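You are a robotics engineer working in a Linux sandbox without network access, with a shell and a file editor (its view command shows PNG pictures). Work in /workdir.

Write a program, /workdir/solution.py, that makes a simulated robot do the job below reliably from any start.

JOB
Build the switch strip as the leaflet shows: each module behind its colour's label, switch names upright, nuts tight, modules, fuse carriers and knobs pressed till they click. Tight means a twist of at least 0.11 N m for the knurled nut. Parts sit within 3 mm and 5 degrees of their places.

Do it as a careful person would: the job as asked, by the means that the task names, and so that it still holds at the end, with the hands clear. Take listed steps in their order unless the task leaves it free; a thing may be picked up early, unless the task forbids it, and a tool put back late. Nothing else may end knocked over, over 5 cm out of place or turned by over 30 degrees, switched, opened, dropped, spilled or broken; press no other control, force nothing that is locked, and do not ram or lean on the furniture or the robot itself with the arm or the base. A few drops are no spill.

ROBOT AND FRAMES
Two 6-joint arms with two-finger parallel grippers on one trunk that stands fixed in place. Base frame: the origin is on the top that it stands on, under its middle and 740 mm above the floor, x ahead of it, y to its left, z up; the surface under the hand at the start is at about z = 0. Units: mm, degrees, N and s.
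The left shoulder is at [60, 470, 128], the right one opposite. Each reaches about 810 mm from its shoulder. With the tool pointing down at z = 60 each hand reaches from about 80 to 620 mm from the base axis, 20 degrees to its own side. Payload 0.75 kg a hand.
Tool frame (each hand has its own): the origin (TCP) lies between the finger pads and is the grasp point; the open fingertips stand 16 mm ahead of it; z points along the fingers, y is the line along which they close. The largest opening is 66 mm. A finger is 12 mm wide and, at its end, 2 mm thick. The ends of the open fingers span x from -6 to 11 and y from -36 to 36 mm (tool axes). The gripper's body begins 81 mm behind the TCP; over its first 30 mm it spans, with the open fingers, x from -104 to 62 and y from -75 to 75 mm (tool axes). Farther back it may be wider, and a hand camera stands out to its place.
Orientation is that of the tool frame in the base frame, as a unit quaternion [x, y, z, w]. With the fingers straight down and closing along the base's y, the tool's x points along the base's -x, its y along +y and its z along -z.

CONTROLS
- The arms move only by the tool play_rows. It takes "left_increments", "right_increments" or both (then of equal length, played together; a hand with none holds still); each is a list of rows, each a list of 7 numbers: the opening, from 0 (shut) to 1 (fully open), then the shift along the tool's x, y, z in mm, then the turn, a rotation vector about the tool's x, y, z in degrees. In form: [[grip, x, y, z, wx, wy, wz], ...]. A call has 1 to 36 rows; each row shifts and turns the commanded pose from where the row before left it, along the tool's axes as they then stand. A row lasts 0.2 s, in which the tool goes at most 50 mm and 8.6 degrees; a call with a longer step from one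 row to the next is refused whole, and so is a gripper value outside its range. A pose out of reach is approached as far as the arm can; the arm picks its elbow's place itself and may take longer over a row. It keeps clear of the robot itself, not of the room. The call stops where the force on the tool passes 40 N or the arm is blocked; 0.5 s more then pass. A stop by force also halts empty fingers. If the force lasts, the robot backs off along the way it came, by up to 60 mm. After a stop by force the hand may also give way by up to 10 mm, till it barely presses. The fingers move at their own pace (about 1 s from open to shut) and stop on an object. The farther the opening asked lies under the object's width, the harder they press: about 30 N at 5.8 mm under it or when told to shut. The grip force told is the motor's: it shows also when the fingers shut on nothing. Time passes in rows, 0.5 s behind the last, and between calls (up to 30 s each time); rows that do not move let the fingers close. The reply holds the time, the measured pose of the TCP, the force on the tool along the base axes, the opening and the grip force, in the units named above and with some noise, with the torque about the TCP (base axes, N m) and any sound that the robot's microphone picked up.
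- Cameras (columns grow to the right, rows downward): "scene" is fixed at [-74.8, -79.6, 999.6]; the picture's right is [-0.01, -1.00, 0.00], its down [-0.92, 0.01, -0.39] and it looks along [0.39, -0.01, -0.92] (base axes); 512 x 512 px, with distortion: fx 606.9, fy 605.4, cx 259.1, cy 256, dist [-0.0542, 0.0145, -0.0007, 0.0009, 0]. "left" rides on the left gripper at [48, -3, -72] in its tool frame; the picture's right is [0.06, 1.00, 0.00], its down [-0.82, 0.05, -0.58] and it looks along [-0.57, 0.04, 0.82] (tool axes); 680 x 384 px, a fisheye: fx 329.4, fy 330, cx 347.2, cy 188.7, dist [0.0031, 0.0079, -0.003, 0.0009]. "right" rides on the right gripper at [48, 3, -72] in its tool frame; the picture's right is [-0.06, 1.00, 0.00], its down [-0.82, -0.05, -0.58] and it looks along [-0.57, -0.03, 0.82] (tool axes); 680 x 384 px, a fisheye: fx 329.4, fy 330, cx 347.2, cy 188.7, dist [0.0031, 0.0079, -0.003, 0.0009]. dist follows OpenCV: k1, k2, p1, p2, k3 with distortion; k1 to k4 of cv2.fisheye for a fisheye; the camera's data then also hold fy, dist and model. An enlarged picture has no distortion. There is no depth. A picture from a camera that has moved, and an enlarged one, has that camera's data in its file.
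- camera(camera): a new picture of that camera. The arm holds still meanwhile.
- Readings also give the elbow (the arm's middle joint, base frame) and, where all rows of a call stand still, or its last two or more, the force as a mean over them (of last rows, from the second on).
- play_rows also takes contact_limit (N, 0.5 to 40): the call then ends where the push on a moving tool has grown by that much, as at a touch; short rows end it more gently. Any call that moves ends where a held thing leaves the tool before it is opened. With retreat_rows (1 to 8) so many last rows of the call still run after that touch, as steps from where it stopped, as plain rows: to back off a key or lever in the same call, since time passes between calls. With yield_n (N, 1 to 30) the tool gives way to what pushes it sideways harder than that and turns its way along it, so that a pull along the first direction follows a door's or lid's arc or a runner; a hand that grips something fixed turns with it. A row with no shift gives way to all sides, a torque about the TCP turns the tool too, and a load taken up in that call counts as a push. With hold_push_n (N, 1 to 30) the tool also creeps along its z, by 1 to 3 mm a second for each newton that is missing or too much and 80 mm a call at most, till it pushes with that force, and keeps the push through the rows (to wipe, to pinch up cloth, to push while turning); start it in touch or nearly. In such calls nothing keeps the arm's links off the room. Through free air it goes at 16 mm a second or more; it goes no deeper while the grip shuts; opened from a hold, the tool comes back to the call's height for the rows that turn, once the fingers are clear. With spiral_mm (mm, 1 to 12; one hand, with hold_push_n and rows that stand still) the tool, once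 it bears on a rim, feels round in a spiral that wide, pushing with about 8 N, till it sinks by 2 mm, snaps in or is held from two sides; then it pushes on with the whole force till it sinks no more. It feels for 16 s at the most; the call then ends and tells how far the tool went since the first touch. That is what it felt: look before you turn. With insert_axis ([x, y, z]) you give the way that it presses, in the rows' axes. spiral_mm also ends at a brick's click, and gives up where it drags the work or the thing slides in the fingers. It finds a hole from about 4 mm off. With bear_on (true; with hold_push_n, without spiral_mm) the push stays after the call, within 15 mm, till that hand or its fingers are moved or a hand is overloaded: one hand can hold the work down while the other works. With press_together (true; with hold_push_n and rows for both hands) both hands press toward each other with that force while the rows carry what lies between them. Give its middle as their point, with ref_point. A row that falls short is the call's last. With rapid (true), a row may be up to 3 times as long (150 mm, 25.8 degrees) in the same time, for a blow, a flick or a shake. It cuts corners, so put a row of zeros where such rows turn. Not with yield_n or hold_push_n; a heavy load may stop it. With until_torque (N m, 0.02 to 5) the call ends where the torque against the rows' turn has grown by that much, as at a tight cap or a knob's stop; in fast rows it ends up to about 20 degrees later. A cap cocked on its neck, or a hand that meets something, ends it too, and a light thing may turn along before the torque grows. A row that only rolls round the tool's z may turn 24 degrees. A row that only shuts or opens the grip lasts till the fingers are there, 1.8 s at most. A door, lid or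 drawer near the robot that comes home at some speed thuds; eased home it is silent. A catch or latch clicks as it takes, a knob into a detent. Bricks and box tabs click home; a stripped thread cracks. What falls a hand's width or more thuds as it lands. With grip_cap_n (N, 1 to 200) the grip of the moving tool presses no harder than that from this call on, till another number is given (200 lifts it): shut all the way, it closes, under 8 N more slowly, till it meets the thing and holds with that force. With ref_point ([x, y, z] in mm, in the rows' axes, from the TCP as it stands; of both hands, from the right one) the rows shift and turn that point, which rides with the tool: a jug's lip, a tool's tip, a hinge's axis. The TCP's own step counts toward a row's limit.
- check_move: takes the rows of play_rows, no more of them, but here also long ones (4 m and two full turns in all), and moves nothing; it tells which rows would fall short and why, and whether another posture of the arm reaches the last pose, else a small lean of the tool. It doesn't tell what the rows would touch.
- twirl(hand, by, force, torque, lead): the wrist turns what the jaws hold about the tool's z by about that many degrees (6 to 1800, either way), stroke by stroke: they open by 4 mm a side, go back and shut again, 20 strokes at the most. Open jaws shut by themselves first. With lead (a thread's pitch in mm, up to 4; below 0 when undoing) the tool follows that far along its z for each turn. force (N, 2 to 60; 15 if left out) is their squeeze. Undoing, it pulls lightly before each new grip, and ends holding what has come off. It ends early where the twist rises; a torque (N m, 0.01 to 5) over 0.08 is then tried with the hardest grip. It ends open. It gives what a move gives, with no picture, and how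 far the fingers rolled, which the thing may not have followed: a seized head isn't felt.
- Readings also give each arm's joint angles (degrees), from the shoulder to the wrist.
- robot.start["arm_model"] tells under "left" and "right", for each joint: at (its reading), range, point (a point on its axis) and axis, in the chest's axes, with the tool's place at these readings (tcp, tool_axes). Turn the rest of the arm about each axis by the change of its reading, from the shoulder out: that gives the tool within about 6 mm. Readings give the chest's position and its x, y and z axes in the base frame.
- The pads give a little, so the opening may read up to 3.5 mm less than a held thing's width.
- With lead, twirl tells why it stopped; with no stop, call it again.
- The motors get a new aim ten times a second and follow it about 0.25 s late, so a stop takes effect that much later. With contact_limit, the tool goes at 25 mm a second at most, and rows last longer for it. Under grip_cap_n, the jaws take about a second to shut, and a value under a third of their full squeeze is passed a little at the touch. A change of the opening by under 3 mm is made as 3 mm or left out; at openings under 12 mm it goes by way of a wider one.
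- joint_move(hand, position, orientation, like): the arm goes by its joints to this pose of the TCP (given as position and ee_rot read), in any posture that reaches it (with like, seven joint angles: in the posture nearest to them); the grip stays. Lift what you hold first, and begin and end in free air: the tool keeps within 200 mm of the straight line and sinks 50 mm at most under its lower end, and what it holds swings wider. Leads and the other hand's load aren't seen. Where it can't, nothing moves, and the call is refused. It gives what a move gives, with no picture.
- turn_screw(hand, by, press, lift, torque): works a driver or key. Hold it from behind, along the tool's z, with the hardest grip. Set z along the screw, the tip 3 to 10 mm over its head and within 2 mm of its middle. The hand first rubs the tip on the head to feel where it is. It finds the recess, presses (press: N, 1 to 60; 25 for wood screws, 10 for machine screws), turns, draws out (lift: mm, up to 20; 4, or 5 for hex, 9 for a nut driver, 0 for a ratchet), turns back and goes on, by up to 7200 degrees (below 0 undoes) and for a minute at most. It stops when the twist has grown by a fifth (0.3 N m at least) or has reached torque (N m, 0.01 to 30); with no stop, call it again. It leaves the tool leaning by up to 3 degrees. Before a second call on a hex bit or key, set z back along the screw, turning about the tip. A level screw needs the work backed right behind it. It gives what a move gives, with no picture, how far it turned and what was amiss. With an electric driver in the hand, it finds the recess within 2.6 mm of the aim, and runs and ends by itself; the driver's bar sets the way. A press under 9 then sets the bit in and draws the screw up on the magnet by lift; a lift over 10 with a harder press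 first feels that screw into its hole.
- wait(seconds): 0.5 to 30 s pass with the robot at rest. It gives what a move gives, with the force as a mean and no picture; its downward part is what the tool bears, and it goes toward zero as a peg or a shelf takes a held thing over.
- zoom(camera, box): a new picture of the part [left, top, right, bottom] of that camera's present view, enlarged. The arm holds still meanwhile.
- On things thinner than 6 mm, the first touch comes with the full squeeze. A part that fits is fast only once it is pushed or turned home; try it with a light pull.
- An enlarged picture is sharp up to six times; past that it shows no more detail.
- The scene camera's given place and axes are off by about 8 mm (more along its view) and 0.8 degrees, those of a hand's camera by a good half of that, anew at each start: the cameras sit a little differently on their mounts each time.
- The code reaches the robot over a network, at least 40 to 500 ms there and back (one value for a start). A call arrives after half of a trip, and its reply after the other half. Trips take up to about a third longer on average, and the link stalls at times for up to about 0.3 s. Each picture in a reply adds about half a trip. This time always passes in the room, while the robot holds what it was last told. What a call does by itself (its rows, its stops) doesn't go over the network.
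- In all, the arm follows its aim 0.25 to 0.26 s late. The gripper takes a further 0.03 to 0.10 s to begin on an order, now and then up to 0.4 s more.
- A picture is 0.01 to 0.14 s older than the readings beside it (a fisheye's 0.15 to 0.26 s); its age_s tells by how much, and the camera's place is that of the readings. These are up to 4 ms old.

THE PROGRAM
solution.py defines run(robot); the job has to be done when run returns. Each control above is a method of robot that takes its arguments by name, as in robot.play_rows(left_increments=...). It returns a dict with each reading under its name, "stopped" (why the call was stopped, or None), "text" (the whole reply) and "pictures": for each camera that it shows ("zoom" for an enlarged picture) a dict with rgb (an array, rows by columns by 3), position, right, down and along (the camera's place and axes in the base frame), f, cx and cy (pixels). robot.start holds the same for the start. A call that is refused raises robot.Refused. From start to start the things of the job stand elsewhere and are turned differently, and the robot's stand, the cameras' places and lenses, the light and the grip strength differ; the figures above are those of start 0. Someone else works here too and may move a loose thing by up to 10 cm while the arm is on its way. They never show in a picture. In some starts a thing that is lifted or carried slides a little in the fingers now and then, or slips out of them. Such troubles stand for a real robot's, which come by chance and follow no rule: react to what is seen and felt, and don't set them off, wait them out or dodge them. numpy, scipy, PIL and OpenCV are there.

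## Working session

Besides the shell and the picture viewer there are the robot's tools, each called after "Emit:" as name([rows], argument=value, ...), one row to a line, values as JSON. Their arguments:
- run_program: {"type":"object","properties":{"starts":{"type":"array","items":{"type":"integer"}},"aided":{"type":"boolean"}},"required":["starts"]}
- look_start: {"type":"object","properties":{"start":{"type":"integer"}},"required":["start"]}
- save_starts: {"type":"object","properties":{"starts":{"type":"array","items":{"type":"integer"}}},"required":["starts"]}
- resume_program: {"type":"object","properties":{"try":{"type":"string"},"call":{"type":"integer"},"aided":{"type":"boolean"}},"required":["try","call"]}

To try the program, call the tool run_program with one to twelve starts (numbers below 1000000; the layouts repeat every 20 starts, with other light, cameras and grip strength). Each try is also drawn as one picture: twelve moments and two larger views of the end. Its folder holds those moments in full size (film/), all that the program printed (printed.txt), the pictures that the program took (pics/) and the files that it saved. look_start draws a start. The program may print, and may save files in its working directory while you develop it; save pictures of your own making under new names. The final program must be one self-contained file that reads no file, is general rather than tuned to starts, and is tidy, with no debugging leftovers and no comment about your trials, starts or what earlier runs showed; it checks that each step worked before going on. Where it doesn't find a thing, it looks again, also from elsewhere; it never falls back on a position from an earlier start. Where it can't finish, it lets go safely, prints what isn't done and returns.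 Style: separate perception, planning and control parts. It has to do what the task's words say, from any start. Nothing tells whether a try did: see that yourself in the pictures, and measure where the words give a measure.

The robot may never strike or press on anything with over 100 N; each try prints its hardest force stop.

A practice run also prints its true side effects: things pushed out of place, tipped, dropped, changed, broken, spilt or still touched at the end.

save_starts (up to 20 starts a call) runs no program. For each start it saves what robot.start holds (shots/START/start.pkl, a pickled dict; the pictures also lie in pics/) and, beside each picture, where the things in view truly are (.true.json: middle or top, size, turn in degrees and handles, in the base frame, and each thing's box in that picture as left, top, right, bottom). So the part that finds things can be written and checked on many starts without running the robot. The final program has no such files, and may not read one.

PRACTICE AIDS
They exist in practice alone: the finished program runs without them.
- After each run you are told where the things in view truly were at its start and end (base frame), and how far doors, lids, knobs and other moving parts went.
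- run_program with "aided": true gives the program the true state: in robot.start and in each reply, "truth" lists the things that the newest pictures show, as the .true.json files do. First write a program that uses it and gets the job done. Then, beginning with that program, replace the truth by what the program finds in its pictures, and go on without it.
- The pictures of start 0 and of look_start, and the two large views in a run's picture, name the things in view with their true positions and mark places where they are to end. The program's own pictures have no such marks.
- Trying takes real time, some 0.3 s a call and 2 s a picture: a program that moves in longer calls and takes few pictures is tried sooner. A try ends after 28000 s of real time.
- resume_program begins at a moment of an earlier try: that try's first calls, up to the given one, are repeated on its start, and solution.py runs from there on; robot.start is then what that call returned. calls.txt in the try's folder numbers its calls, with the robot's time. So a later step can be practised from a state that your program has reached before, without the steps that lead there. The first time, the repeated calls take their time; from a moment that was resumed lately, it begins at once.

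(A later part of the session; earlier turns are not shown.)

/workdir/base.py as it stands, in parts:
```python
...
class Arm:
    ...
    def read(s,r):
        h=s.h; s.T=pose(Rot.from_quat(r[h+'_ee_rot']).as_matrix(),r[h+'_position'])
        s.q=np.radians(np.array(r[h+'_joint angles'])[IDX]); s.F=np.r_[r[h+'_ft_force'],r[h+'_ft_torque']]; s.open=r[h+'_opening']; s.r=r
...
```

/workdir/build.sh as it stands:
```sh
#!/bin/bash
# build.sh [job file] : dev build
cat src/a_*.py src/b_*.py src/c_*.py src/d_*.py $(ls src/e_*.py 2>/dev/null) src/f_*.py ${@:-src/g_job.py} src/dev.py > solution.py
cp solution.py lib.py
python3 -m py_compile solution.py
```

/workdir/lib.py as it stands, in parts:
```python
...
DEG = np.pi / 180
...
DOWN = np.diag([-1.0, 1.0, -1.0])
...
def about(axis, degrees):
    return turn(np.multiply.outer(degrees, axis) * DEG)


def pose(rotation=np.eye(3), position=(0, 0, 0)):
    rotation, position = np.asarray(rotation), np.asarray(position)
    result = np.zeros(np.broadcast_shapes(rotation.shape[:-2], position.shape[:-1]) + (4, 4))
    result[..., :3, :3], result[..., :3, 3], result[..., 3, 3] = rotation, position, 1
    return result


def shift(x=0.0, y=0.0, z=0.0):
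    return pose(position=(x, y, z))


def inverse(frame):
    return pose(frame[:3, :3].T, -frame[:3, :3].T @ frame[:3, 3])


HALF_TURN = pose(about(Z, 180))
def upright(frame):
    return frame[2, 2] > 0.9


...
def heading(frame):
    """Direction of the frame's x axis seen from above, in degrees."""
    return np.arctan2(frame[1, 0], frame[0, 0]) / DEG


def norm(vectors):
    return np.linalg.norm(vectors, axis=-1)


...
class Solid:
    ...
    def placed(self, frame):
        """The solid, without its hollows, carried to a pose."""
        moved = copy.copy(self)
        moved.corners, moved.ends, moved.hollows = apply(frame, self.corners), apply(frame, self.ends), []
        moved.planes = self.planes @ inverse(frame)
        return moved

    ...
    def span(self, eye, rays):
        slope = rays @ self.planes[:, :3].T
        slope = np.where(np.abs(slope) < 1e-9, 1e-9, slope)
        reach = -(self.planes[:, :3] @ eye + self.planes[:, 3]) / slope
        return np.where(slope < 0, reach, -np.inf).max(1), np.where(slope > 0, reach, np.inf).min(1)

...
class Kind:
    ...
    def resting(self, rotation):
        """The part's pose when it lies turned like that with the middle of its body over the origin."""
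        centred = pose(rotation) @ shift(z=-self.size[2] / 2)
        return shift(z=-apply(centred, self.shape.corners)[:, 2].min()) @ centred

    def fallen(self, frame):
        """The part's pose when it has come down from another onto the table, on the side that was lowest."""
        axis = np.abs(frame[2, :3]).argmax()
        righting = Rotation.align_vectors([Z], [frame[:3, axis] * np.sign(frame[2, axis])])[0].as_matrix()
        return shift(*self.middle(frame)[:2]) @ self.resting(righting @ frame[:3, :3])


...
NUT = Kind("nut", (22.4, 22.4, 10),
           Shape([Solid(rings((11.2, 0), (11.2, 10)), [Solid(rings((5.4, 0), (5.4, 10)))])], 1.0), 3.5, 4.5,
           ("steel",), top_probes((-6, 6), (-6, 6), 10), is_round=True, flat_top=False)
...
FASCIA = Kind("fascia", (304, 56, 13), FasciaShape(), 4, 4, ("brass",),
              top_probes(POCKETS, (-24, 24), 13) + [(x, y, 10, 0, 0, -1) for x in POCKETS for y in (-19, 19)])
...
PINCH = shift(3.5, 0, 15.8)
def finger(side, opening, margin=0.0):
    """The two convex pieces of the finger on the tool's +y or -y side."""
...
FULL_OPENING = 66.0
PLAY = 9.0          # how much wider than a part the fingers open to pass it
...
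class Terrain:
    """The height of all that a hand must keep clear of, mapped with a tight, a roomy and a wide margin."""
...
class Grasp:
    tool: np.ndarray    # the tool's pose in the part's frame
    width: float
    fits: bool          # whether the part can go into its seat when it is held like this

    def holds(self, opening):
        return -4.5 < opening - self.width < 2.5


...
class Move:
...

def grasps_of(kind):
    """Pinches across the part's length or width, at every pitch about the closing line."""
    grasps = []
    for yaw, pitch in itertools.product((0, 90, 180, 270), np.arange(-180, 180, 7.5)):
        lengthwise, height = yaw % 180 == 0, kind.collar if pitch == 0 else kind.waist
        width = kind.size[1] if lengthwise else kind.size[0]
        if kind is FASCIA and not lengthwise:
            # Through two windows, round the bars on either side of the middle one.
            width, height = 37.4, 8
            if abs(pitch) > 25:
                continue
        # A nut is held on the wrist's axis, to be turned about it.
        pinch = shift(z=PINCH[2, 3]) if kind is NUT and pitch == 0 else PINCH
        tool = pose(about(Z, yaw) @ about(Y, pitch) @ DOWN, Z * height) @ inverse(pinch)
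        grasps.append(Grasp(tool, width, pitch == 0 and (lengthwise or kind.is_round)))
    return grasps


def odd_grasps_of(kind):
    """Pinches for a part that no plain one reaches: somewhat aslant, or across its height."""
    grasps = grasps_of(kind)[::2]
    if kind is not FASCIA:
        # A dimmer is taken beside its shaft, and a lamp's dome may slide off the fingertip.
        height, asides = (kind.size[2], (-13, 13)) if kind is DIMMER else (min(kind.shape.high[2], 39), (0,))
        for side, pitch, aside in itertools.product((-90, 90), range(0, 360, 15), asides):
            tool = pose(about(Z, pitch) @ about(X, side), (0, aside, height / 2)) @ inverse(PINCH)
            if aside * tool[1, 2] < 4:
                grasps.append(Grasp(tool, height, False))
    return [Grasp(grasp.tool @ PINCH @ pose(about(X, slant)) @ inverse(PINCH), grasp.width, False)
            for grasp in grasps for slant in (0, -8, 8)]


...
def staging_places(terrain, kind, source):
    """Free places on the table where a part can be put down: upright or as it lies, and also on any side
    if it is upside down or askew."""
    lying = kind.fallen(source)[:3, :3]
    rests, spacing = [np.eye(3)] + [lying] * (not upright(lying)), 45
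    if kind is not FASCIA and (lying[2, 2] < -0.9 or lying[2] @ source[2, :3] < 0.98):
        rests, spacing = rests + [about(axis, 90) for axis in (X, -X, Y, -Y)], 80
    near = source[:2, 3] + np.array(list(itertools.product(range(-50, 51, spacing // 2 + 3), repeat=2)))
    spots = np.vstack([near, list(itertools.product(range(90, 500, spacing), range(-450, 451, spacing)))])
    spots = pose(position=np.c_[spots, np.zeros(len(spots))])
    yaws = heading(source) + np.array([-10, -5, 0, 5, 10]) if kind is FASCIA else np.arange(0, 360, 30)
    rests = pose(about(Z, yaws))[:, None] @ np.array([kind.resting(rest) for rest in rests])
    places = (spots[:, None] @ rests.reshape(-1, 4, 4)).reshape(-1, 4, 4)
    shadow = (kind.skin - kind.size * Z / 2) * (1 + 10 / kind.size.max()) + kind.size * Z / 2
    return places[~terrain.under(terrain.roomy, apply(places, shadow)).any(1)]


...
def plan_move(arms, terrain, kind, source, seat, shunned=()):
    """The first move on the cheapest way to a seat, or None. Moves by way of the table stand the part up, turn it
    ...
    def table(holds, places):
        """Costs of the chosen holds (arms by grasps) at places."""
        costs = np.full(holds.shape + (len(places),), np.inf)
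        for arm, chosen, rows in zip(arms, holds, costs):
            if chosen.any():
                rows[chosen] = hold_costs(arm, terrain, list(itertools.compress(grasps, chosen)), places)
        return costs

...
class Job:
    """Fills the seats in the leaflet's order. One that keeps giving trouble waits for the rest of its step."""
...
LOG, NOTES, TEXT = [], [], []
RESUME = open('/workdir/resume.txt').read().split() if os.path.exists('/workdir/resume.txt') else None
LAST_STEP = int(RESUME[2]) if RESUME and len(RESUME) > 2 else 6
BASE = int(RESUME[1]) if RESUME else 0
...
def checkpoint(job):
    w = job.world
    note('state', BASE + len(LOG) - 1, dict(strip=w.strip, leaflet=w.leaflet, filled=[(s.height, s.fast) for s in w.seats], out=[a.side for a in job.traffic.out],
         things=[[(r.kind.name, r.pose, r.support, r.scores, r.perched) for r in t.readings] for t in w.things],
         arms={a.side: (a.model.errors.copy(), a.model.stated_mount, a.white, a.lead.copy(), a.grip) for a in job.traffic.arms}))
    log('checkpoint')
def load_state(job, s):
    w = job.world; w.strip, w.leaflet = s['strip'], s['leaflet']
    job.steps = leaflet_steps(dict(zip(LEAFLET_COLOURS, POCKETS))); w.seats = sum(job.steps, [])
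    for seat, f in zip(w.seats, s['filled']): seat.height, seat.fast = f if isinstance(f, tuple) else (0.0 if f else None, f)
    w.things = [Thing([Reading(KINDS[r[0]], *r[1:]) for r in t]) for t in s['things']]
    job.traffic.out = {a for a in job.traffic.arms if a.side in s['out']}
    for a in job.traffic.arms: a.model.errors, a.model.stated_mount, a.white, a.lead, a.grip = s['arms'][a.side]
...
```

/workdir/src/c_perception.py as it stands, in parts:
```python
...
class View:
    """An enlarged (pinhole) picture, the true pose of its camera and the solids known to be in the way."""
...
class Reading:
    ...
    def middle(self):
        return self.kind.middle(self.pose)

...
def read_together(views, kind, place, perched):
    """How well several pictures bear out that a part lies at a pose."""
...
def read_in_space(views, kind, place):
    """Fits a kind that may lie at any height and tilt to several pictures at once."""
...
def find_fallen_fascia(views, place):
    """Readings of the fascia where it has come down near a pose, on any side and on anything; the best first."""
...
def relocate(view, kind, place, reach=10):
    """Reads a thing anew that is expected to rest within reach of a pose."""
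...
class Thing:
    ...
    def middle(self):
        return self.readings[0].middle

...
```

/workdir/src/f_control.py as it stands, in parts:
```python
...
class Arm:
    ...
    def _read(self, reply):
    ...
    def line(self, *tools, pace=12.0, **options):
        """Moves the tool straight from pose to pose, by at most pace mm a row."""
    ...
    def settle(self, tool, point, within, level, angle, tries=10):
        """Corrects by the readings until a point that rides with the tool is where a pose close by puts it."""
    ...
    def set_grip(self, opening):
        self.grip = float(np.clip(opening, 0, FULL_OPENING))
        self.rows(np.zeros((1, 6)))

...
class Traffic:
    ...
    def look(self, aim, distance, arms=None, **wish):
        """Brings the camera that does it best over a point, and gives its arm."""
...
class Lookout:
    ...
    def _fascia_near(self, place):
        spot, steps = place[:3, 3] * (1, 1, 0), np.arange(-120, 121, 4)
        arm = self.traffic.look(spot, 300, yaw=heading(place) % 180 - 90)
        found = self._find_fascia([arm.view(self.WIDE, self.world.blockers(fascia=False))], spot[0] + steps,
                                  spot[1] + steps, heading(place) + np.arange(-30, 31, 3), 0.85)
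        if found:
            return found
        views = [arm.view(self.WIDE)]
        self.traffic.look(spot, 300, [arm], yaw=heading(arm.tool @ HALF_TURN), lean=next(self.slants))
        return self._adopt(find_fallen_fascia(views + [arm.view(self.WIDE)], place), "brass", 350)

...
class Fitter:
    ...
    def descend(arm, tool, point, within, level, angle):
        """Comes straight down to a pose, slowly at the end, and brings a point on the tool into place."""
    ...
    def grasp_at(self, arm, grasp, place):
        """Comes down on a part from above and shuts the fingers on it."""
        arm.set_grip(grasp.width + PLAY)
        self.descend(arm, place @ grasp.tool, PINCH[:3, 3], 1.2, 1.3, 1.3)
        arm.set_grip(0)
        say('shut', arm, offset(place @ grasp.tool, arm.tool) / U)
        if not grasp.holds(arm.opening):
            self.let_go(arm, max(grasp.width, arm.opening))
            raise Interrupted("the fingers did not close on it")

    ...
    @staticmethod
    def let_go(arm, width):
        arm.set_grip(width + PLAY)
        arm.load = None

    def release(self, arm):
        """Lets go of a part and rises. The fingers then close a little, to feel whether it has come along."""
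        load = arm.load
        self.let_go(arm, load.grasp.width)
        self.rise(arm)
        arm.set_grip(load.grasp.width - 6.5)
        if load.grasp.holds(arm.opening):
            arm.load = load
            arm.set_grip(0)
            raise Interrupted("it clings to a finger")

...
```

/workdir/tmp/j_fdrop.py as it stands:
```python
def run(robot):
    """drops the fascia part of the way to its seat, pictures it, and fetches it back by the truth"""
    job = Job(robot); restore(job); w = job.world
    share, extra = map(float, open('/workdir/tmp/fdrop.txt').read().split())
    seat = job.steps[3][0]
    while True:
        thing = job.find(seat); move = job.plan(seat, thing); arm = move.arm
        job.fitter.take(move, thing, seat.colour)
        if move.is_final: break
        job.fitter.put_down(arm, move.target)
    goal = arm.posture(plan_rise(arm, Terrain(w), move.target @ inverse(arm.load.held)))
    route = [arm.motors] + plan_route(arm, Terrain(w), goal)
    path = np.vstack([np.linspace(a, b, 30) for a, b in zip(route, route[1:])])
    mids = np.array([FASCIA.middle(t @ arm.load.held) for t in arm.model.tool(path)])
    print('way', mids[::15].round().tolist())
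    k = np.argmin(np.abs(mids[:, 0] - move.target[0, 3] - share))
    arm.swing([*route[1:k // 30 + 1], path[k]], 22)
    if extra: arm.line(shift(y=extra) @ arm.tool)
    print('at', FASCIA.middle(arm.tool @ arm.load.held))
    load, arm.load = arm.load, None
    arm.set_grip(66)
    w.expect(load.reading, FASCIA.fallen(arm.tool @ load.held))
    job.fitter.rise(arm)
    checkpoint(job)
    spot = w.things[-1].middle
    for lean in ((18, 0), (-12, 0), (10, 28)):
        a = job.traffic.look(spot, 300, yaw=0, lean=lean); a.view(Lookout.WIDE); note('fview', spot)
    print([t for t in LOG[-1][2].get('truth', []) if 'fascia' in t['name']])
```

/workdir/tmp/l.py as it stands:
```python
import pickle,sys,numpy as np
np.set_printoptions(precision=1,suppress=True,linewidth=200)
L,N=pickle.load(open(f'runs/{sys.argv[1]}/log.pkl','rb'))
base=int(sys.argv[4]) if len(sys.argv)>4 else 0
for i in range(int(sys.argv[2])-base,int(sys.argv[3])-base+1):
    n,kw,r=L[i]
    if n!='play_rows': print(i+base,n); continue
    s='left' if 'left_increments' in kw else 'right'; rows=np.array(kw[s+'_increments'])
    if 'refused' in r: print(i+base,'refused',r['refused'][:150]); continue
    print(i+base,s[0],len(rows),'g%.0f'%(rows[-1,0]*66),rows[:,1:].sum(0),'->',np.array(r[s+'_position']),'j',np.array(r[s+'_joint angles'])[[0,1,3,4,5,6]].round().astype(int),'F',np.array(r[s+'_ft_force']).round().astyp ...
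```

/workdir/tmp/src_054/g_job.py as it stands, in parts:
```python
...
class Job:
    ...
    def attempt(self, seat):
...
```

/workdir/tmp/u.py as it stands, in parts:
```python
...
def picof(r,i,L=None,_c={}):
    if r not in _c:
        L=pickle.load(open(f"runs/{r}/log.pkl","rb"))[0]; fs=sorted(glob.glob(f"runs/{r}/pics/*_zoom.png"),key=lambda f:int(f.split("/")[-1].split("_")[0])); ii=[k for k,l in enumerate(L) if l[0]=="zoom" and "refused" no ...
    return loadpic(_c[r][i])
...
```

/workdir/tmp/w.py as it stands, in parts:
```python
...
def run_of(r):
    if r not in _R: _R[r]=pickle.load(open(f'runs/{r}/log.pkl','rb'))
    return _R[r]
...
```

```bash
cd /workdir && cp -r src tmp/src_057 && cat > tmp/e58.py <<'EOF'
import sys; sys.path.insert(0,'/workdir')
from tmp.ed import *
sub(E_,"""    fits: bool          # whether the part can go into its seat when it is held like this
""","""    fits: bool          # whether the part can go into its seat when it is held like this
    inroad: float = 0   # how far the fingers have to come and go along their length
""")
span(E_,"def grasps_of(kind):","def odd_grasps_of",'''def window_grasps():
    """Pinches through two of the fascia's windows, round the bars beside the middle one: from its face or its back."""
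    grasps = []
    for yaw, pitch in itertools.product((90, 270), np.arange(-37.5, 38, 7.5)):
        # From the back, the lower corner of a fingertip can go no farther than to the table.
        for flip, height in ((0, 8), (180, 12.5 - 5 * abs(np.sin(pitch * DEG)))):
            tool = pose(about(Z, yaw) @ about(Y, flip), Z * height) @ pose(about(Y, pitch) @ DOWN, -X * pitch / 10)
            grasps.append(Grasp(tool @ inverse(PINCH), 37.4, False, 16))
    return grasps


def grasps_of(kind):
    """Pinches across the part's length or width, at every pitch about the closing line."""
    grasps = window_grasps() if kind is FASCIA else []
    for yaw, pitch in itertools.product((0, 90, 180, 270), np.arange(-180, 180, 7.5)):
        lengthwise, height = yaw % 180 == 0, kind.collar if pitch == 0 else kind.waist
        width = kind.size[1] if lengthwise else kind.size[0]
        # A nut is held on the wrist's axis, to be turned about it.
        pinch = shift(z=PINCH[2, 3]) if kind is NUT and pitch == 0 else PINCH
        tool = pose(about(Z, yaw) @ about(Y, pitch) @ DOWN, Z * height) @ inverse(pinch)
        if width < FULL_OPENING:
            grasps.append(Grasp(tool, width, pitch == 0 and (lengthwise or kind.is_round)))
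    return grasps


''')
span(E_,"    lying = kind.fallen(source)[:3, :3]\n","    rests = pose(about(Z, yaws))",'''    lying = kind.fallen(source)[:3, :3]
    rests, spacing, yaws = [np.eye(3)] + [lying] * (not upright(lying)), 45, np.arange(0, 360, 30)
    if kind is FASCIA and upright(lying):
        yaws = heading(source) + np.arange(-10, 11, 5)
    elif lying[2, 2] < -0.9 or lying[2] @ source[2, :3] < 0.98:
        rests, spacing = rests + [about(axis, 90) for axis in ((X, -X) if kind is FASCIA else (X, -X, Y, -Y))], 80
    near = source[:2, 3] + np.array(list(itertools.product(range(-50, 51, spacing // 2 + 3), repeat=2)))
    spots = np.vstack([near, list(itertools.product(range(90, 500, spacing), range(-450, 451, spacing)))])
    spots = pose(position=np.c_[spots, np.zeros(len(spots))])
''')
EOF
python3 tmp/e58.py && ./build.sh && cat > tmp/f2.py <<'EOF'
import sys,time; sys.path.insert(0,'/workdir')
from tmp.w import *
def att(p): return 'roll %.0f yaw %.0f'%(np.arctan2(p[2,1],p[2,2])/DEG,heading(p))
def chain(job,src):
    w=job.world; seat=job.steps[3][0]; out=[]
    for k in range(6):
        t=time.time(); m=plan_move(job.traffic.arms,Terrain(w),FASCIA,src,w.strip@seat.place)
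        if m is None: out.append('NONE %.0fs'%(time.time()-t)); break
        out.append('%s w%.0f c%.1f dir%s->%s to %s %s %.0fs'%(m.arm.side[0],m.grasp.width,m.cost,(m.source@m.grasp.tool)[:3,2],(m.target@m.grasp.tool)[:3,2],FASCIA.middle(m.target),att(m.target),time.time()-t))
        if m.is_final: break
        src=m.target
    return out
if __name__=='__main__':
  for r,x,y,yaw in(('054',473,-110,-83),('055',456,-107,-86),('057',446,-99,-83)):
    L,N=run_of(r+'_start220'); i=[n for n in N if n[1]=='fview'][0][0]
    class R: start=L[0][2]
    job=Job(R); load_state(job,[m[3] for m in N if m[1]=='state' and m[0]<=i][-1])
    job.world.things=[t for t in job.world.things if t.readings[0].kind is not FASCIA]
    print(r,'leaflet',job.world.leaflet[:3,3],heading(job.world.leaflet))
    print('\n'.join(chain(job,pose(about(Z,yaw),(x,y,0))@FASCIA.resting(about(X,180)))))
EOF
python3 tmp/f2.py
```

```text
054 leaflet [511.9 -91.8  -0. ] -86.80921291006548
r w37 c12.4 dir[ 0.1  0.  -1. ]->[-0.   0.1 -1. ] to [ 490.  -370.     6.5] roll -180 yaw 7 5s
r w37 c8.0 dir[-0.1  0.6 -0.8]->[-0.  -0.8 -0.6] to [ 440. -377.   28.] roll 90 yaw 0 2s
r w37 c4.0 dir[-0.   0.8 -0.6]->[-0.  -0.6 -0.8] to [ 440.  -370.5    6.5] roll 0 yaw 0 0s
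r w56 c0.0 dir[ 0.  0. -1.]->[ 0. -0. -1.] to [ 347.4 -104.8   36.5] roll 0 yaw -91 0s
055 leaflet [511.9 -91.8  -0. ] -86.80921291006548
r w37 c12.4 dir[-0. -0. -1.]->[ 0. -0. -1.] to [ 490.  -370.     6.5] roll -180 yaw 4 5s
r w37 c8.0 dir[-0.   0.6 -0.8]->[-0.  -0.8 -0.6] to [ 440. -377.   28.] roll 90 yaw 0 2s
r w37 c4.0 dir[-0.   0.8 -0.6]->[-0.  -0.6 -0.8] to [ 440.  -370.5    6.5] roll 0 yaw 0 0s
r w56 c0.0 dir[ 0.  0. -1.]->[ 0. -0. -1.] to [ 347.4 -104.8   36.5] roll 0 yaw -91 0s
057 leaflet [511.9 -91.8  -0. ] -86.80921291006548
r w37 c10.1 dir[ 0.5  0.1 -0.9]->[ 0.   0.9 -0.5] to [ 410. -370.   28.] roll 90 yaw 180 2s
r w37 c4.0 dir[ 0.  -0.8 -0.6]->[-0.  -0.6 -0.8] to [ 410.  -376.5    6.5] roll 0 yaw 0 0s
r w56 c0.0 dir[ 0.  0. -1.]->[ 0. -0. -1.] to [ 347.4 -104.8   36.5] roll 0 yaw -91 0s
```

View /workdir/start0/pics/000_scene.png

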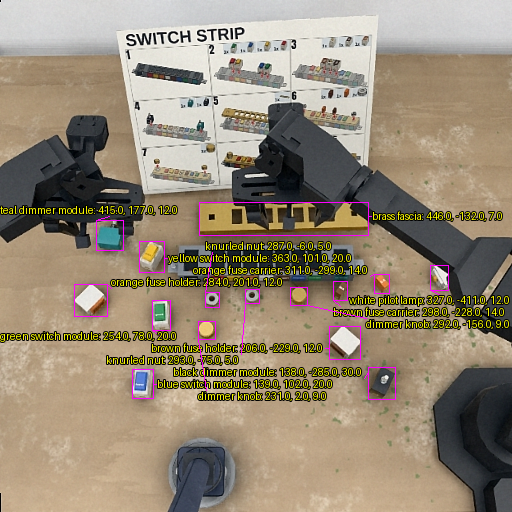

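```bash
cd /workdir && cat src/a_geometry.py | sed -n 1,200p
```

```text
"""Builds the switch strip that the leaflet shows.

Each arm is first calibrated against the screwed-down frame. The hand cameras then find the parts by
matching solid models to the pictures, and every part goes through the same cycle: look, turn it upright
or pass it to the other arm if need be, grip, line up by sight, press home, check.

Sections: geometry, the kit, perception, the arm's model, planning, control, the job.
Units are mm, N and radians; a pose is a 4 x 4 matrix in the base frame unless its name says otherwise.
"""
import contextlib
import copy
import itertools
from dataclasses import dataclass, field

import cv2
import numpy as np
from scipy.optimize import linear_sum_assignment
from scipy.spatial import ConvexHull
from scipy.spatial.transform import Rotation


class Interrupted(Exception):
    """A step cannot go on as planned; the job looks again and retries."""


# ======================================================================================================
# Geometry
# ======================================================================================================

DEG = np.pi / 180
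MM_AND_DEG = np.array([1, 1, 1, DEG, DEG, DEG])
X, Y, Z = np.eye(3)
DOWN = np.diag([-1.0, 1.0, -1.0])


def turn(vector):
    """Rotation matrix of a rotation vector, or a stack of them."""
    return Rotation.from_rotvec(vector).as_matrix()


def turn_vector(rotation):
    return Rotation.from_matrix(rotation).as_rotvec()


def about(axis, degrees):
    return turn(np.multiply.outer(degrees, axis) * DEG)


def pose(rotation=np.eye(3), position=(0, 0, 0)):
    rotation, position = np.asarray(rotation), np.asarray(position)
    result = np.zeros(np.broadcast_shapes(rotation.shape[:-2], position.shape[:-1]) + (4, 4))
    result[..., :3, :3], result[..., :3, 3], result[..., 3, 3] = rotation, position, 1
    return result


def shift(x=0.0, y=0.0, z=0.0):
    return pose(position=(x, y, z))


def inverse(frame):
    return pose(frame[:3, :3].T, -frame[:3, :3].T @ frame[:3, 3])


HALF_TURN = pose(about(Z, 180))


def upright(frame):
    return frame[2, 2] > 0.9


def apply(frame, points):
    return np.asarray(points) @ np.swapaxes(frame[..., :3, :3], -1, -2) + (
        frame[:3, 3] if frame.ndim == 2 else frame[..., None, :3, 3])


def offset(frame, other):
    """Shift and turn (six numbers, in the axes of frame) that lead from frame to other."""
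    step = inverse(frame) @ other
    return np.r_[step[:3, 3], turn_vector(step[:3, :3])]


def nudge(frame, step):
    return frame @ pose(turn(step[3:]), step[:3])


def between(start, end, count):
    """Poses at even steps on the straight way from start (left out) to end."""
    share = np.arange(1, count + 1)[:, None] / count
    swing = turn_vector(end[:3, :3] @ start[:3, :3].T)
    return pose(turn(share * swing) @ start[:3, :3], start[:3, 3] + share * (end[:3, 3] - start[:3, 3]))


def heading(frame):
    """Direction of the frame's x axis seen from above, in degrees."""
    return np.arctan2(frame[1, 0], frame[0, 0]) / DEG


def norm(vectors):
    return np.linalg.norm(vectors, axis=-1)


def block(width, length, bottom, top, x=0.0, y=0.0):
    return np.array([[x + i * width / 2, y + j * length / 2, z]
                     for i in (-1, 1) for j in (-1, 1) for z in (bottom, top)])


def rings(*levels, sides=24):
    """Corners of a body of revolution given as (radius, height) pairs."""
    angle = np.arange(sides) * 2 * np.pi / sides
    return np.vstack([np.c_[r * np.cos(angle), r * np.sin(angle), np.full(sides, z)] for r, z in levels])


class Solid:
    """A convex body, less some convex hollows that do not overlap each other."""

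    def __init__(self, corners, hollows=(), crease=50):
        self.corners = np.array(corners, float)
        self.hollows = list(hollows)
        hull = ConvexHull(self.corners)
        normals = hull.equations[:, :3]
        self.planes = np.unique(hull.equations.round(6), axis=0)
        self.edges = []
        for face, (triangle, neighbours) in enumerate(zip(hull.simplices, hull.neighbors)):
            for k, other in enumerate(neighbours):
                flatness = normals[face] @ normals[other]
                if face < other and flatness < 1 - 1e-6:
                    a, b = self.corners[np.delete(triangle, k)]
                    self.edges.append((a, b, normals[face], normals[other], flatness < np.cos(crease * DEG)))
        self.ends = np.array([edge[:2] for edge in self.edges])

    def placed(self, frame):
        """The solid, without its hollows, carried to a pose."""
        moved = copy.copy(self)
        moved.corners, moved.ends, moved.hollows = apply(frame, self.corners), apply(frame, self.ends), []
        moved.planes = self.planes @ inverse(frame)
        return moved

    def grown(self, margin):
        """The solid with its corners pushed outward along each axis."""
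        return Solid(self.corners + margin * np.sign(self.corners - self.corners.mean(0)))

    def span(self, eye, rays):
        slope = rays @ self.planes[:, :3].T
        slope = np.where(np.abs(slope) < 1e-9, 1e-9, slope)
        reach = -(self.planes[:, :3] @ eye + self.planes[:, 3]) / slope
        return np.where(slope < 0, reach, -np.inf).max(1), np.where(slope > 0, reach, np.inf).min(1)

    def crossed(self, eye, rays):
        """Share of each ray from the eye that runs through material."""
        near, far = self.span(eye, rays)
        near, far = np.maximum(near, 0), np.minimum(far, 1)
        share = np.maximum(far - near, 0)
        if share.any():
            for hollow in self.hollows:
                first, last = hollow.span(eye, rays)
                share -= np.maximum(np.minimum(far, last) - np.maximum(near, first), 0)
        return share


def skin(corners, spacing):
    """Points strewn over the surface of the convex body with these corners."""
    points = []
    for triangle in corners[ConvexHull(corners).simplices]:
        count = int(norm(triangle - np.roll(triangle, 1, 0)).max() / spacing) + 1
        shares = np.array([(i, j, count - i - j) for i in range(count + 1) for j in range(count + 1 - i)])
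        points.append(shares @ triangle / count)
    points = np.vstack(points)
    return np.vstack([corners, points[np.unique((points / spacing).round(), axis=0, return_index=True)[1]]])


class Shape:
    """Solids with points strewn along those of their edges that a picture can show."""

    def __init__(self, solids, spacing=1.5, shows=None, markings=()):
        self.solids, self.spacing = solids, spacing
        self.corners = np.vstack([solid.corners for solid in solids])
        self.low, self.high = self.corners.min(0), self.corners.max(0)
        bodies = solids + [hollow for solid in solids for hollow in solid.hollows] + list(markings)
        samples = []
        for a, b, left, right, crease in (edge for body in bodies for edge in body.edges):
            count = max(1, round(norm(b - a) / spacing))
            for share in (np.arange(count) + 0.5) / count:
                point = a + (b - a) * share
                if shows is None or shows(point):
                    samples.append((point, (b - a) / norm(b - a), left, right, crease))
        self.points, self.tangents, self.left, self.right, self.crease = map(np.array, zip(*samples))

    def hides(self, eye, points):
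        rays = points - eye
        least = 0.15 / norm(rays)
        return np.any([solid.crossed(eye, rays) > least for solid in self.solids], axis=0)

    def seen_from(self, eye):
        """Indices of the points that lie on a visible crease or outline."""
        sight = eye - self.points
        outline = ((sight * self.left).sum(1) > 0) != ((sight * self.right).sum(1) > 0)
        index = np.flatnonzero(self.crease | outline)
        return index[~self.hides(eye, self.points[index])]
```

```bash
cd /workdir && cat > tmp/e59.py <<'EOF'
import sys; sys.path.insert(0,'/workdir')
from tmp.ed import *
sub(E_,"37.4, False, 16))","37.4, False, 16 * (abs(pitch) > 25)))")
sub(C,'''        self.descend(arm, place @ grasp.tool, PINCH[:3, 3], 1.2, 1.3, 1.3)
        arm.set_grip(0)
''','''        self.descend(arm, place @ grasp.tool @ shift(z=-grasp.inroad), PINCH[:3, 3], 1.2, 1.3, 1.3)
        if grasp.inroad:
            arm.line(place @ grasp.tool, pace=2)
            arm.settle(place @ grasp.tool, PINCH[:3, 3], 1.2, 1.0, 1.3)
        arm.set_grip(0)
''')
sub(C,"self.let_go(arm, max(grasp.width, arm.opening))","self.let_go(arm, max(grasp.width, arm.opening), grasp.inroad)")
sub(C,'''    def let_go(arm, width):
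        arm.set_grip(width + PLAY)
        arm.load = None
''','''    def let_go(arm, width, inroad=0):
        arm.set_grip(width + PLAY)
        arm.load = None
        if inroad:
            arm.line(arm.tool @ shift(z=-inroad), pace=2)
''')
sub(C,"self.let_go(arm, load.grasp.width)","self.let_go(arm, load.grasp.width, load.grasp.inroad)")
s=open('/workdir/tmp/j_fdrop.py').read()
s=s[:s.index("    spot = w.things[-1].middle")]+'''    print('dropped at call', BASE + len(LOG) - 1)
    for _ in range(4):
        if not seat.fast:
            checkpoint(job); job.attempt(seat)
    print('fast', seat.fast)
'''
open('/workdir/tmp/j_fdrop2.py','w').write(s)
EOF
python3 tmp/e59.py && echo "45 0" > tmp/fdrop.txt && ./build.sh src/g_job.py tmp/j_fdrop2.py && cat resume.txt
```

```text
053_start220 522
```

Emit:
resume_program(try="053_start220", call=522, aided=true)

```text
start 220: the program ran to its end; ended at 1769 s after 120 calls; force stops 0; side effects: none; picture: runs/058_start220/film.png
truly, at the start (base frame, mm): brass fascia middle [446.0, -132.0, 7.0], turned -89.0 degrees; red switch module middle [432.0, -339.0, 20.0], turned -100.0 degrees; yellow switch module middle [363.0, 101.0, 20.0], turned -115.0 degrees; blue switch module middle [139.0, 102.0, 20.0], turned -93.0 degrees; green switch module middle [254.0, 78.0, 20.0], turned -85.0 degrees; white pilot lamp middle [327.0, -411.0, 12.0], turned 113.0 degrees; orange fuse holder middle [284.0, 201.0, 12.0], turned 50.0 degrees; brown fuse holder middle [206.0, -229.0, 12.0], turned -44.0 degrees; black dimmer module middle [138.0, -285.0, 30.0], turned -119.0 degrees; teal dimmer module middle [415.0, 177.0, 12.0], turned -7.0 degrees; orange fuse carrier middle [311.0, -299.0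, 14.0], turned -55.0 degrees; brown fuse carrier middle [298.0, -228.0, 14.0], turned -125.0 degrees; knurled nut middle [287.0, -6.0, 5.0], turned -113.0 degrees; knurled nut middle [293.0, -75.0, 5.0], turned -108.0 degrees; dimmer knob middle [292.0, -156.0, 9.0], turned -111.0 degrees; dimmer knob middle [231.0, 2.0, 9.0], turned -82.0 degrees
truly, at the end (base frame, mm): brass fascia middle [350.0, -100.0, 37.0], turned -90.0 degrees; red switch module middle [350.0, -16.0, 28.0], turned -90.0 degrees; yellow switch module middle [350.0, -44.0, 28.0], turned -90.0 degrees; blue switch module middle [350.0, -156.0, 28.0], turned -90.0 degrees; green switch module middle [350.0, -184.0, 28.0], turned -90.0 degrees; white pilot lamp middle [350.0, -100.0, 28.0], turned 90.0 degrees; orange fuse holder middle [350.0, -72.0, 26.0], turned -90.0 degrees; brown fuse holder middle [350.0, -128.0, 26.0], turned -90.0 degrees; black dimmer module middle [350.0, 30.0, 38.0], turned -90.0 degrees; teal dimmer module middle [350.0, -230.0, 38.0], turned -90.0 degrees; orange fuse carrier middle [311.0, -299.0, 14.0], turned -55.0 degrees; brown fuse carrier middle [298.0, -228.0, 14.0], turned -125.0 degrees; knurled nut middle [287.0, -6.0, 5.0], turned -113.0 degrees; knurled nut middle [293.0, -75.0, 5.0], turned -108.0 degrees; dimmer knob middle [292.0, -156.0, 9.0], turned -111.0 degrees; dimmer knob middle [231.0, 2.0, 9.0], turned -82.0 degrees
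way [[441.0, -139.0, 23.0], [446.0, -136.0, 57.0], [449.0, -134.0, 89.0], [397.0, -115.0, 112.0], [349.0, -104.0, 132.0], [348.0, -104.0, 111.0]]
at [ 392.6 -112.7  106.8]
dropped at call 538
brass fascia at +0 mm: it is no longer where it was
fast True
cpu 92
```

```bash
cd /workdir && cut -c1-200 runs/058_start220/text.txt
```

```text
 526 relocate 0.91 [-0.1  0.2 -0.1 -0.1 -0.2 -0.1] {'brass': 550}
 534 shut r [ 0.3 -0.8 -0.7 -0.1  0.1  0.3] F [-6.8 -7.5  0.6] op 55.7  
 538 checkpoint
 538 checkpoint
 543 adopt 0.66 [ 453.3 -111.     6.7] [-0. -0. -1.] {'brass': np.float64(703.4792633239506)} False
 543 == brass fascia at +0 mm stage 12.4 r [ 453.3 -111.     6.7] [ 490. -370.   13.] pitch 0 F [ 6.3 11.2  2.9] op 65.7  
 546 relocate 0.68 [-0.1 -0.2  0.2 -0.2 -0.1  0.1] {'brass': 422}
 551 shut r [ 1.1 -0.6 -0.3  0.3  0.  -0.1] F [-5.8 -4.6  0.7] op 36.3  
 555 held 0.71 [0.  0.4 0.1 0.1 0.3 0.1]
 558 down r [-0.7 -0.2  0.7 -0.1 -0.4 -0.2] F [2.3 0.2 3.5] op 36.3  
 566 adopt 0.77 [ 488.7 -370.3    7. ] [-0. -0. -1.] {'brass': np.float64(1193.822461923938)} False
 566 == brass fascia at +0 mm stage 8.0 r [ 488.7 -370.3    7. ] [ 438.8 -370.9   28. ] pitch 38 F [-13.1   1.6  -3.7] op 65.9  
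 568 relocate 0.78 [ 0.5 -0.8  0.7 -0.6 -0.2 -0.2] {'brass': 578}
 575 shut r [ 0.9  0.   0.4 -0.  -0.1 -0.3] F [ 0.5 -0.6  2.8] op 36.1  
 579 held 0.71 [ 0.1  0.9  0.6 -0.1 -0.1  0.2]
 582 down r [-0.3 -0.7  0.3 -0.2  0.1 -0.1] F [-0.8  1.1  2.6] op 36.1  
 591 adopt 0.79 [ 437.9 -381.8   29.3] [-0.  -1.  -0.2] {'brass': np.float64(632.5494754741112)} True
 591 == brass fascia at +0 mm stage 8.0 r [ 437.9 -381.8   29.3] [ 437.9 -394.7   28. ] pitch 42 F [5.7 0.5 2.6] op 65.9  
 593 relocate 0.38 [ 0.   0.5 -3.4  0.2 -0.1 -0.3] {'brass': -129}
 593 !!!! brass fascia at +0 mm it is no longer where it was
 594 checkpoint
 599 adopt 0.71 [ 437.1 -376.    27.9] [ 0.  1. -0.] {'brass': np.float64(586.4811939827493)} False
 599 == brass fascia at +0 mm stage 4.1 r [ 437.1 -376.    27.9] [ 437.1 -369.5    0. ] pitch 54 F [-8.7 -4.8 -4. ] op 65.9  
 602 relocate 0.64 [ 0.9  0.   0.   0.1 -0.1 -0.2] {'brass': 90}
 609 shut r [-1.1  0.6 -0.3  0.1  0.  -0.2] F [ 3.8  0.2 -1.6] op 36.3  
 612 held 0.81 [ 0.1 -1.1  1.5  0.2  0.4 -0.3]
 615 down r [-0.6  1.   0.6  0.2  0.   0.1] F [-5.3 -1.5  6.2] op 36.3  
 621 == brass fascia at +0 mm fit 0.0 r [ 435.3 -368.8    6.2] [ 347.4 -104.8   30. ] pitch 0 F [ 2.5  0.5 -3. ] op 65.9  
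 623 relocate 0.89 [ 0.7  0.3 -0.1  0.  -0.1  0. ] {'brass': 505}
 627 shut r [-0.2 -0.7  0.  -0.3  0.  -0.1] F [1.  1.3 5.1] op 55.7  
 630 held 0.86 [ 0.1 -0.  -0.2  0.5 -0.3 -0.1]
 634 lined r [-0.1  0.4 32.1  0.1  0.   0. ] F [-3.9 -5.7 -1.5] op 55.7  
 635 touch r [ 0.6 -0.4  8.8 -0.3 -0.4  0.1] F [0.2 1.4 2.2] op 55.7  
 636 felt r [-0.1  0.  -0.3 -0.9 -0.8  1. ] F [-2.8 -0.5  5.1] op 55.7   the right tool went since the first touch: [0.6, 0.0, -0.9]
 642 seated 0.91 1.1 [-0.9  0.   1.5 -0.3 -0.3  0.3]
```

View /workdir/runs/058_start220/film.png

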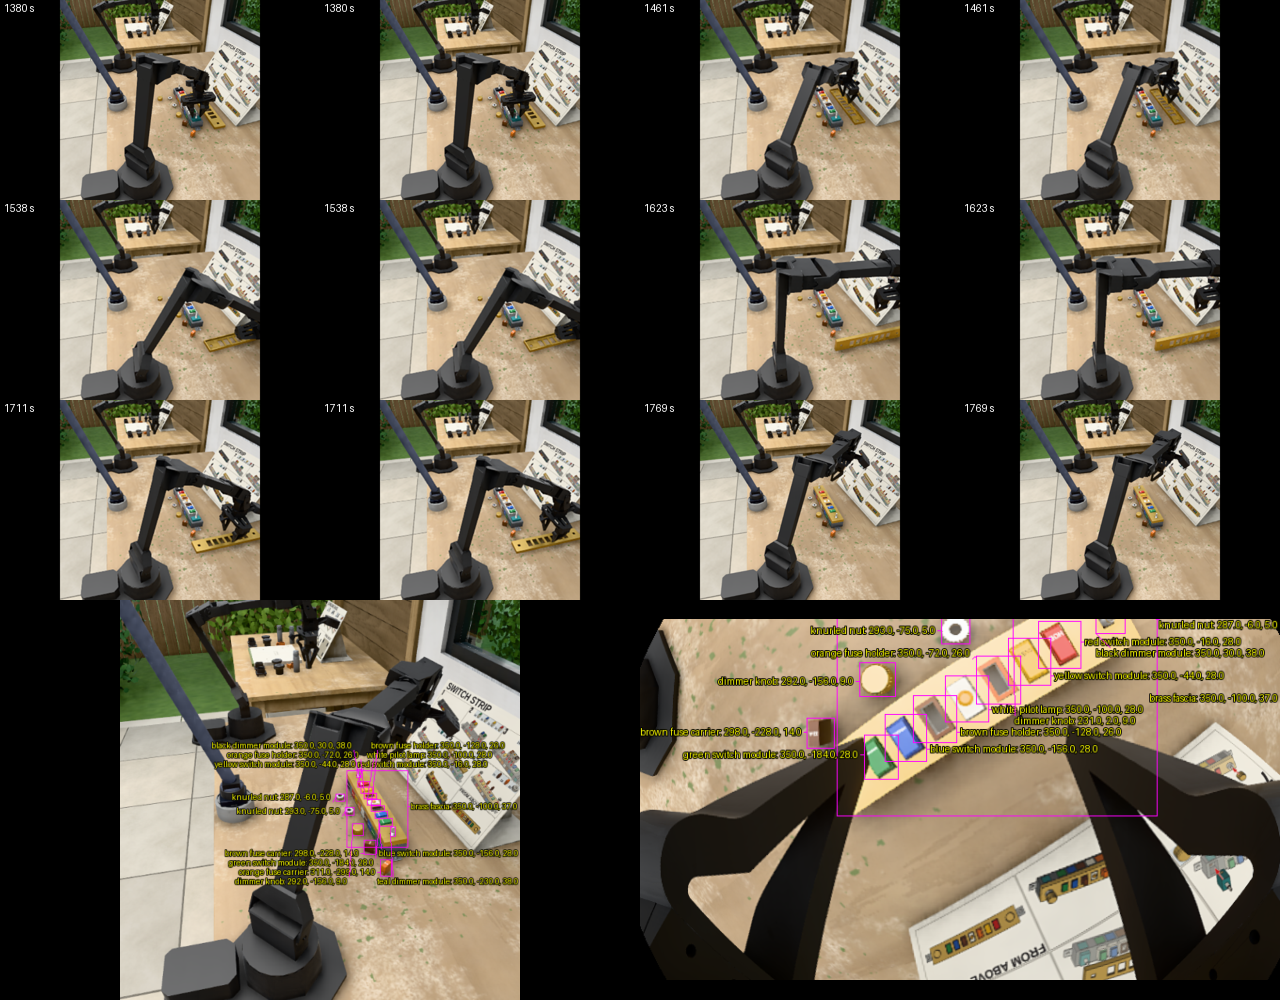

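```bash
cd /workdir && python3 tmp/l.py 058_start220 583 600 522 2>&1 | cut -c1-150 | head -30; cat > tmp/f3.py <<'EOF'
import sys,time; sys.path.insert(0,'/workdir')
from tmp.w import *
def vw(r,i,base=522):
    L,N=run_of(r); i-=base
    class R: start=L[0][2]
    job=Job(R); load_state(job,[m[3] for m in N if m[1]=='state' and m[0]<=i][-1])
    arm=[a for a in job.traffic.arms if a.side==L[i][1]['camera']][0]; arm._read([l[2] for l in L[:i] if l[0]=='play_rows'][-1])
    fingers=[p.placed(arm.tool) for s in(-1,1) for p in finger(s,arm.opening,1.0)]
    return View(picof(r,i),arm.camera,fingers,arm.white)
def att(p): return 'z%s'%p[:3,2]
if __name__=='__main__':
  for ks in((589,591),(597,599)):
    vs=[vw('058_start220',k) for k in ks]
    place=pose(position=(438.8,-377,0))@FASCIA.resting(about(X,90))
    xs=find_fallen_fascia(vs,place); u=[]
    for x in xs:
        if all(norm(x.middle-y.middle)>2 or x.pose[:3,2]@y.pose[:3,2]<0.99 for y in u): u.append(x)
    print('\n'.join('%s %s %.2f s%.0f %s'%(x.middle,att(x.pose),x.support,x.score,'P'*x.perched) for x in u[:5]))
    for v in vs:
        l=relocate(v,FASCIA,place,6); x=read_together(vs,FASCIA,l.pose,False); print('  exp',l.support,l.score,x.middle,att(x.pose),x.support,x.score)
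    x=read_in_space(vs,FASCIA,place); print('  space',x.middle,att(x.pose),x.support,x.score)
  cv2.imwrite('tmp/side.png',np.hstack([cv2.resize(vw('058_start220',k).image[:,:,::-1],(480,307)) for k in(589,591,599)]))
EOF
python3 tmp/f3.py
```

```text
583 r 1 g46 [0. 0. 0. 0. 0. 0.] -> [ 438.5 -363.3   26.4] j [ 34  35  93 -39  86 139] F [0 1 2] op 46.1  
584 r 11 g46 [  3.    2.  -21.7  -0.8   0.3  -0.5] -> [ 439.4 -351.9   35.4] j [ 36  35  91 -38  88 138] F [-8 -6  1] op 46.1  
585 r 6 g46 [-44.1   2.5 -39.   -1.1   0.5   0.5] -> [ 439.5 -350.5   84.5] j [ 36  30  89 -39  94 134] F [ 0  0 -6] op 46.1  
586 r 1 g31 [0. 0. 0. 0. 0. 0.] -> [ 439.5 -350.5   85. ] j [ 36  30  89 -39  94 133] F [ 0 -1 -4] op 31.1  
587 r 16 g66 [ -45.7   -7.4 -104.2   -1.5   68.7   -7.4] -> [ 447.2 -388.5  218.4] j [ 2  4 90 20 83 90] F [11  1  4] op 65.9  
588 zoom
589 zoom
590 r 8 g66 [  28.5 -106.2    5.8  -27.1   -6.7   -1.1] -> [ 345.7 -355.   201.8] j [ 22 -30 129  -1  48 116] F [6 0 3] op 65.9  
591 zoom
592 r 35 g66 [ -20.9  -48.6   92.5  -12.     5.  -173.4] -> [ 447.7 -384.3  102.5] j [  -7   13  109   46   69 -117] F [-8  2  0] op 65.9  
593 zoom
594 r 3 g66 [-14.5   0.  -15.8   0.6   0.1  -0.3] -> [ 446.7 -384.   117. ] j [  -7   12  108   46   71 -115] F [ 1  0 -4] op 65.9  
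595 r 32 g66 [-17.   21.3 -96.2  11.   -1.2 178.2] -> [ 449.2 -407.2  219.5] j [-1  4 89 20 85 88] F [-1  0 -5] op 65.9  
596 zoom
597 zoom
598 r 8 g66 [108.6  -4.7  44.6   2.5 -29.    0.2] -> [ 444.7 -289.7  196.8] j [ 29  15  77  -9  92 119] F [-9 -6 -5] op 65.9  
599 zoom
600 r 36 g66 [  -1.5  -85.3   29.1  -16.4   -3.7 -191.2] -> [ 449.2 -387.2  124.8] j [ -12   13  110   57   74 -128] F [ 6  0 -2] op 65.9  
[ 437.9 -381.8   29.3] z[-0.   1.  -0.2] 0.79 s633 P
[ 467.7 -381.8   29.1] z[-0.   1.  -0.2] 0.76 s602 P
[ 437.3 -376.6   28. ] z[ 0. -1.  0.] 0.85 s515 
[ 401.5 -381.8   30.6] z[-0.   1.  -0.2] 0.75 s545 P
[ 439.6 -376.8   29.4] z[ 0. -1. -0.] 0.87 s528 P
  exp 0.8016692963650732 261.0516567099961 [ 437.2 -376.6   28. ] z[ 0. -1.  0.] 0.8483045486278644 515.6117434516912
  exp 0.8887014281082206 764.5098107115255 [ 437.5 -377.1   28.1] z[ 0. -1. -0.] 0.8533117539642046 520.2225825744864
  space [ 437.7 -376.8   29.1] z[ 0. -1. -0.] 0.8656217339004221 524.1203072051736
[ 437.2 -376.    27.9] z[ 0. -1. -0.] 0.71 s588 
[ 436.8 -376.3   29. ] z[-0.  1.  0.] 0.70 s537 P
[ 464.7 -375.9   27.9] z[ 0. -1. -0.] 0.64 s405 
[ 413.7 -376.    28. ] z[ 0. -1. -0.] 0.64 s386 
[ 443.5 -374.9   39.2] z[-0.   1.   0.1] 0.68 s432 P
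  exp 0.8465394595617975 716.6581223245727 [ 437.3 -375.9   28. ] z[ 0. -1. -0.] 0.7139347959758882 586.4046370067733
  exp 0.5951783763860498 495.25084812488404 [ 437.8 -376.7   27.6] z[ 0. -1. -0.] 0.7195172973087909 604.1043698815291
  space [ 437.8 -376.3   28.8] z[ 0. -1. -0.] 0.7117838774359945 576.6076014813746[ WARN:0@35.092] global loadsave.cpp:1063 imwrite_ Unsupported depth image for selected encoder is fallbacked to CV_8U.
```

View /workdir/tmp/side.png

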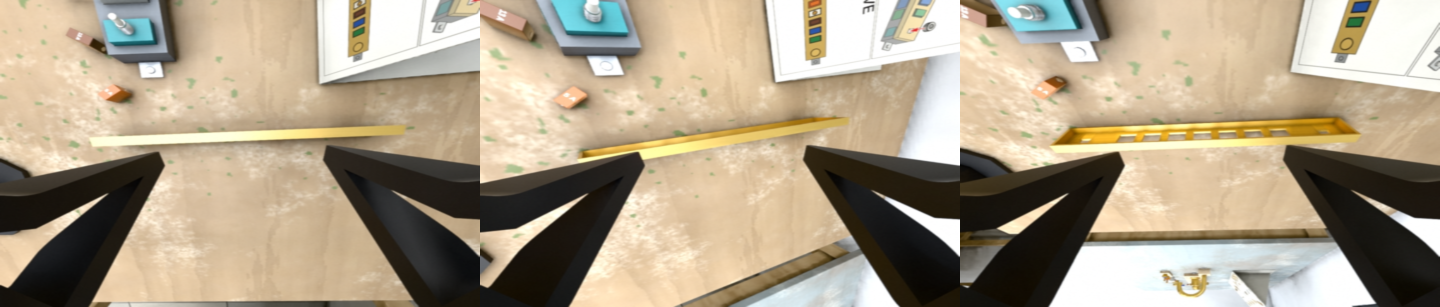

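```bash
cd /workdir && python3 - <<'EOF'
import sys; sys.path.insert(0,'/workdir')
from tmp.ed import *
sub(C,"self.traffic.look(spot, 300, [arm], yaw=heading(arm.tool @ HALF_TURN), lean=next(self.slants))","self.traffic.look(spot, 300, [arm], yaw=heading(arm.tool @ HALF_TURN), lean=(-12, 0))")
EOF
echo "3 0" > tmp/fdrop.txt && ./build.sh src/g_job.py tmp/j_fdrop2.py
```

```text
(no output)
```

Emit:
resume_program(try="053_start220", call=522, aided=true)

```text
start 220: the program ran to its end; ended at 1412 s after 11 calls; force stops 0; side effects: none; picture: runs/059_start220/film.png
truly, at the start (base frame, mm): brass fascia middle [446.0, -132.0, 7.0], turned -89.0 degrees; red switch module middle [432.0, -339.0, 20.0], turned -100.0 degrees; yellow switch module middle [363.0, 101.0, 20.0], turned -115.0 degrees; blue switch module middle [139.0, 102.0, 20.0], turned -93.0 degrees; green switch module middle [254.0, 78.0, 20.0], turned -85.0 degrees; white pilot lamp middle [327.0, -411.0, 12.0], turned 113.0 degrees; orange fuse holder middle [284.0, 201.0, 12.0], turned 50.0 degrees; brown fuse holder middle [206.0, -229.0, 12.0], turned -44.0 degrees; black dimmer module middle [138.0, -285.0, 30.0], turned -119.0 degrees; teal dimmer module middle [415.0, 177.0, 12.0], turned -7.0 degrees; orange fuse carrier middle [311.0, -299.0, 14.0], turned -55.0 degrees; brown fuse carrier middle [298.0, -228.0, 14.0], turned -125.0 degrees; knurled nut middle [287.0, -6.0, 5.0], turned -113.0 degrees; knurled nut middle [293.0, -75.0, 5.0], turned -108.0 degrees; dimmer knob middle [292.0, -156.0, 9.0], turned -111.0 degrees; dimmer knob middle [231.0, 2.0, 9.0], turned -82.0 degrees
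truly, at the end (base frame, mm): brass fascia middle [449.0, -128.0, 7.0], turned -89.0 degrees; red switch module middle [350.0, -16.0, 28.0], turned -90.0 degrees; yellow switch module middle [350.0, -44.0, 28.0], turned -90.0 degrees; blue switch module middle [350.0, -156.0, 28.0], turned -91.0 degrees; green switch module middle [350.0, -184.0, 28.0], turned -90.0 degrees; white pilot lamp middle [350.0, -100.0, 28.0], turned 90.0 degrees; orange fuse holder middle [350.0, -72.0, 26.0], turned -90.0 degrees; brown fuse holder middle [350.0, -128.0, 26.0], turned -90.0 degrees; black dimmer module middle [350.0, 30.0, 38.0], turned -90.0 degrees; teal dimmer module middle [350.0, -230.0, 38.0], turned -90.0 degrees; orange fuse carrier middle [311.0, -299.0, 14.0], turned -55.0 degrees; brown fuse carrier middle [298.0, -228.0, 14.0], turned -125.0 degrees; knurled nut middle [287.0, -6.0, 5.0], turned -113.0 degrees; knurled nut middle [293.0, -75.0, 5.0], turned -108.0 degrees; dimmer knob middle [292.0, -156.0, 9.0], turned -111.0 degrees; dimmer knob middle [231.0, 2.0, 9.0], turned -82.0 degrees
way [[441.0, -140.0, 22.0], [447.0, -135.0, 67.0], [449.0, -133.0, 111.0], [397.0, -115.0, 122.0], [349.0, -104.0, 132.0], [348.0, -104.0, 111.0]]
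n
    _run(Logged(robot))
    ~~~~^^^^^^^^^^^^^^^
  File "solution.py", line 2469, in run
    arm.swing([*route[1:k // 30 + 1], path[k]], 22)
    ~~~~~~~~~^^^^^^^^^^^^^^^^^^^^^^^^^^^^^^^^^^^^^^
  File "solution.py", line 1737, in swing
    self.follow(postures, rest=1)
    ~~~~~~~~~~~^^^^^^^^^^^^^^^^^^
  File "solution.py", line 1716, in follow
    self._play(np.array(commands + commands[-1:] * rest), **options)
    ~~~~~~~~~~^^^^^^^^^^^^^^^^^^^^^^^^^^^^^^^^^^^^^^^^^^^^^^^^^^^^^^
  File "solution.py", line 1703, in _play
    raise Interrupted(self.reply["stopped"])
<run_path>.Interrupted: stopped in row 6 (right hand): the held thing left the tool; the commanded pose is now the measured one

cpu 3
```

```bash
cd /workdir && cut -c1-200 runs/059_start220/text.txt
```

```text
 526 relocate 0.91 [-0.2  0.2 -0.1 -0.1 -0.1 -0.1] {'brass': 547}
 531 shut r [ 1.1  1.   1.3  0.1  0.3 -0.2] F [-2.4 -1.9  2.1] op 55.7  
```

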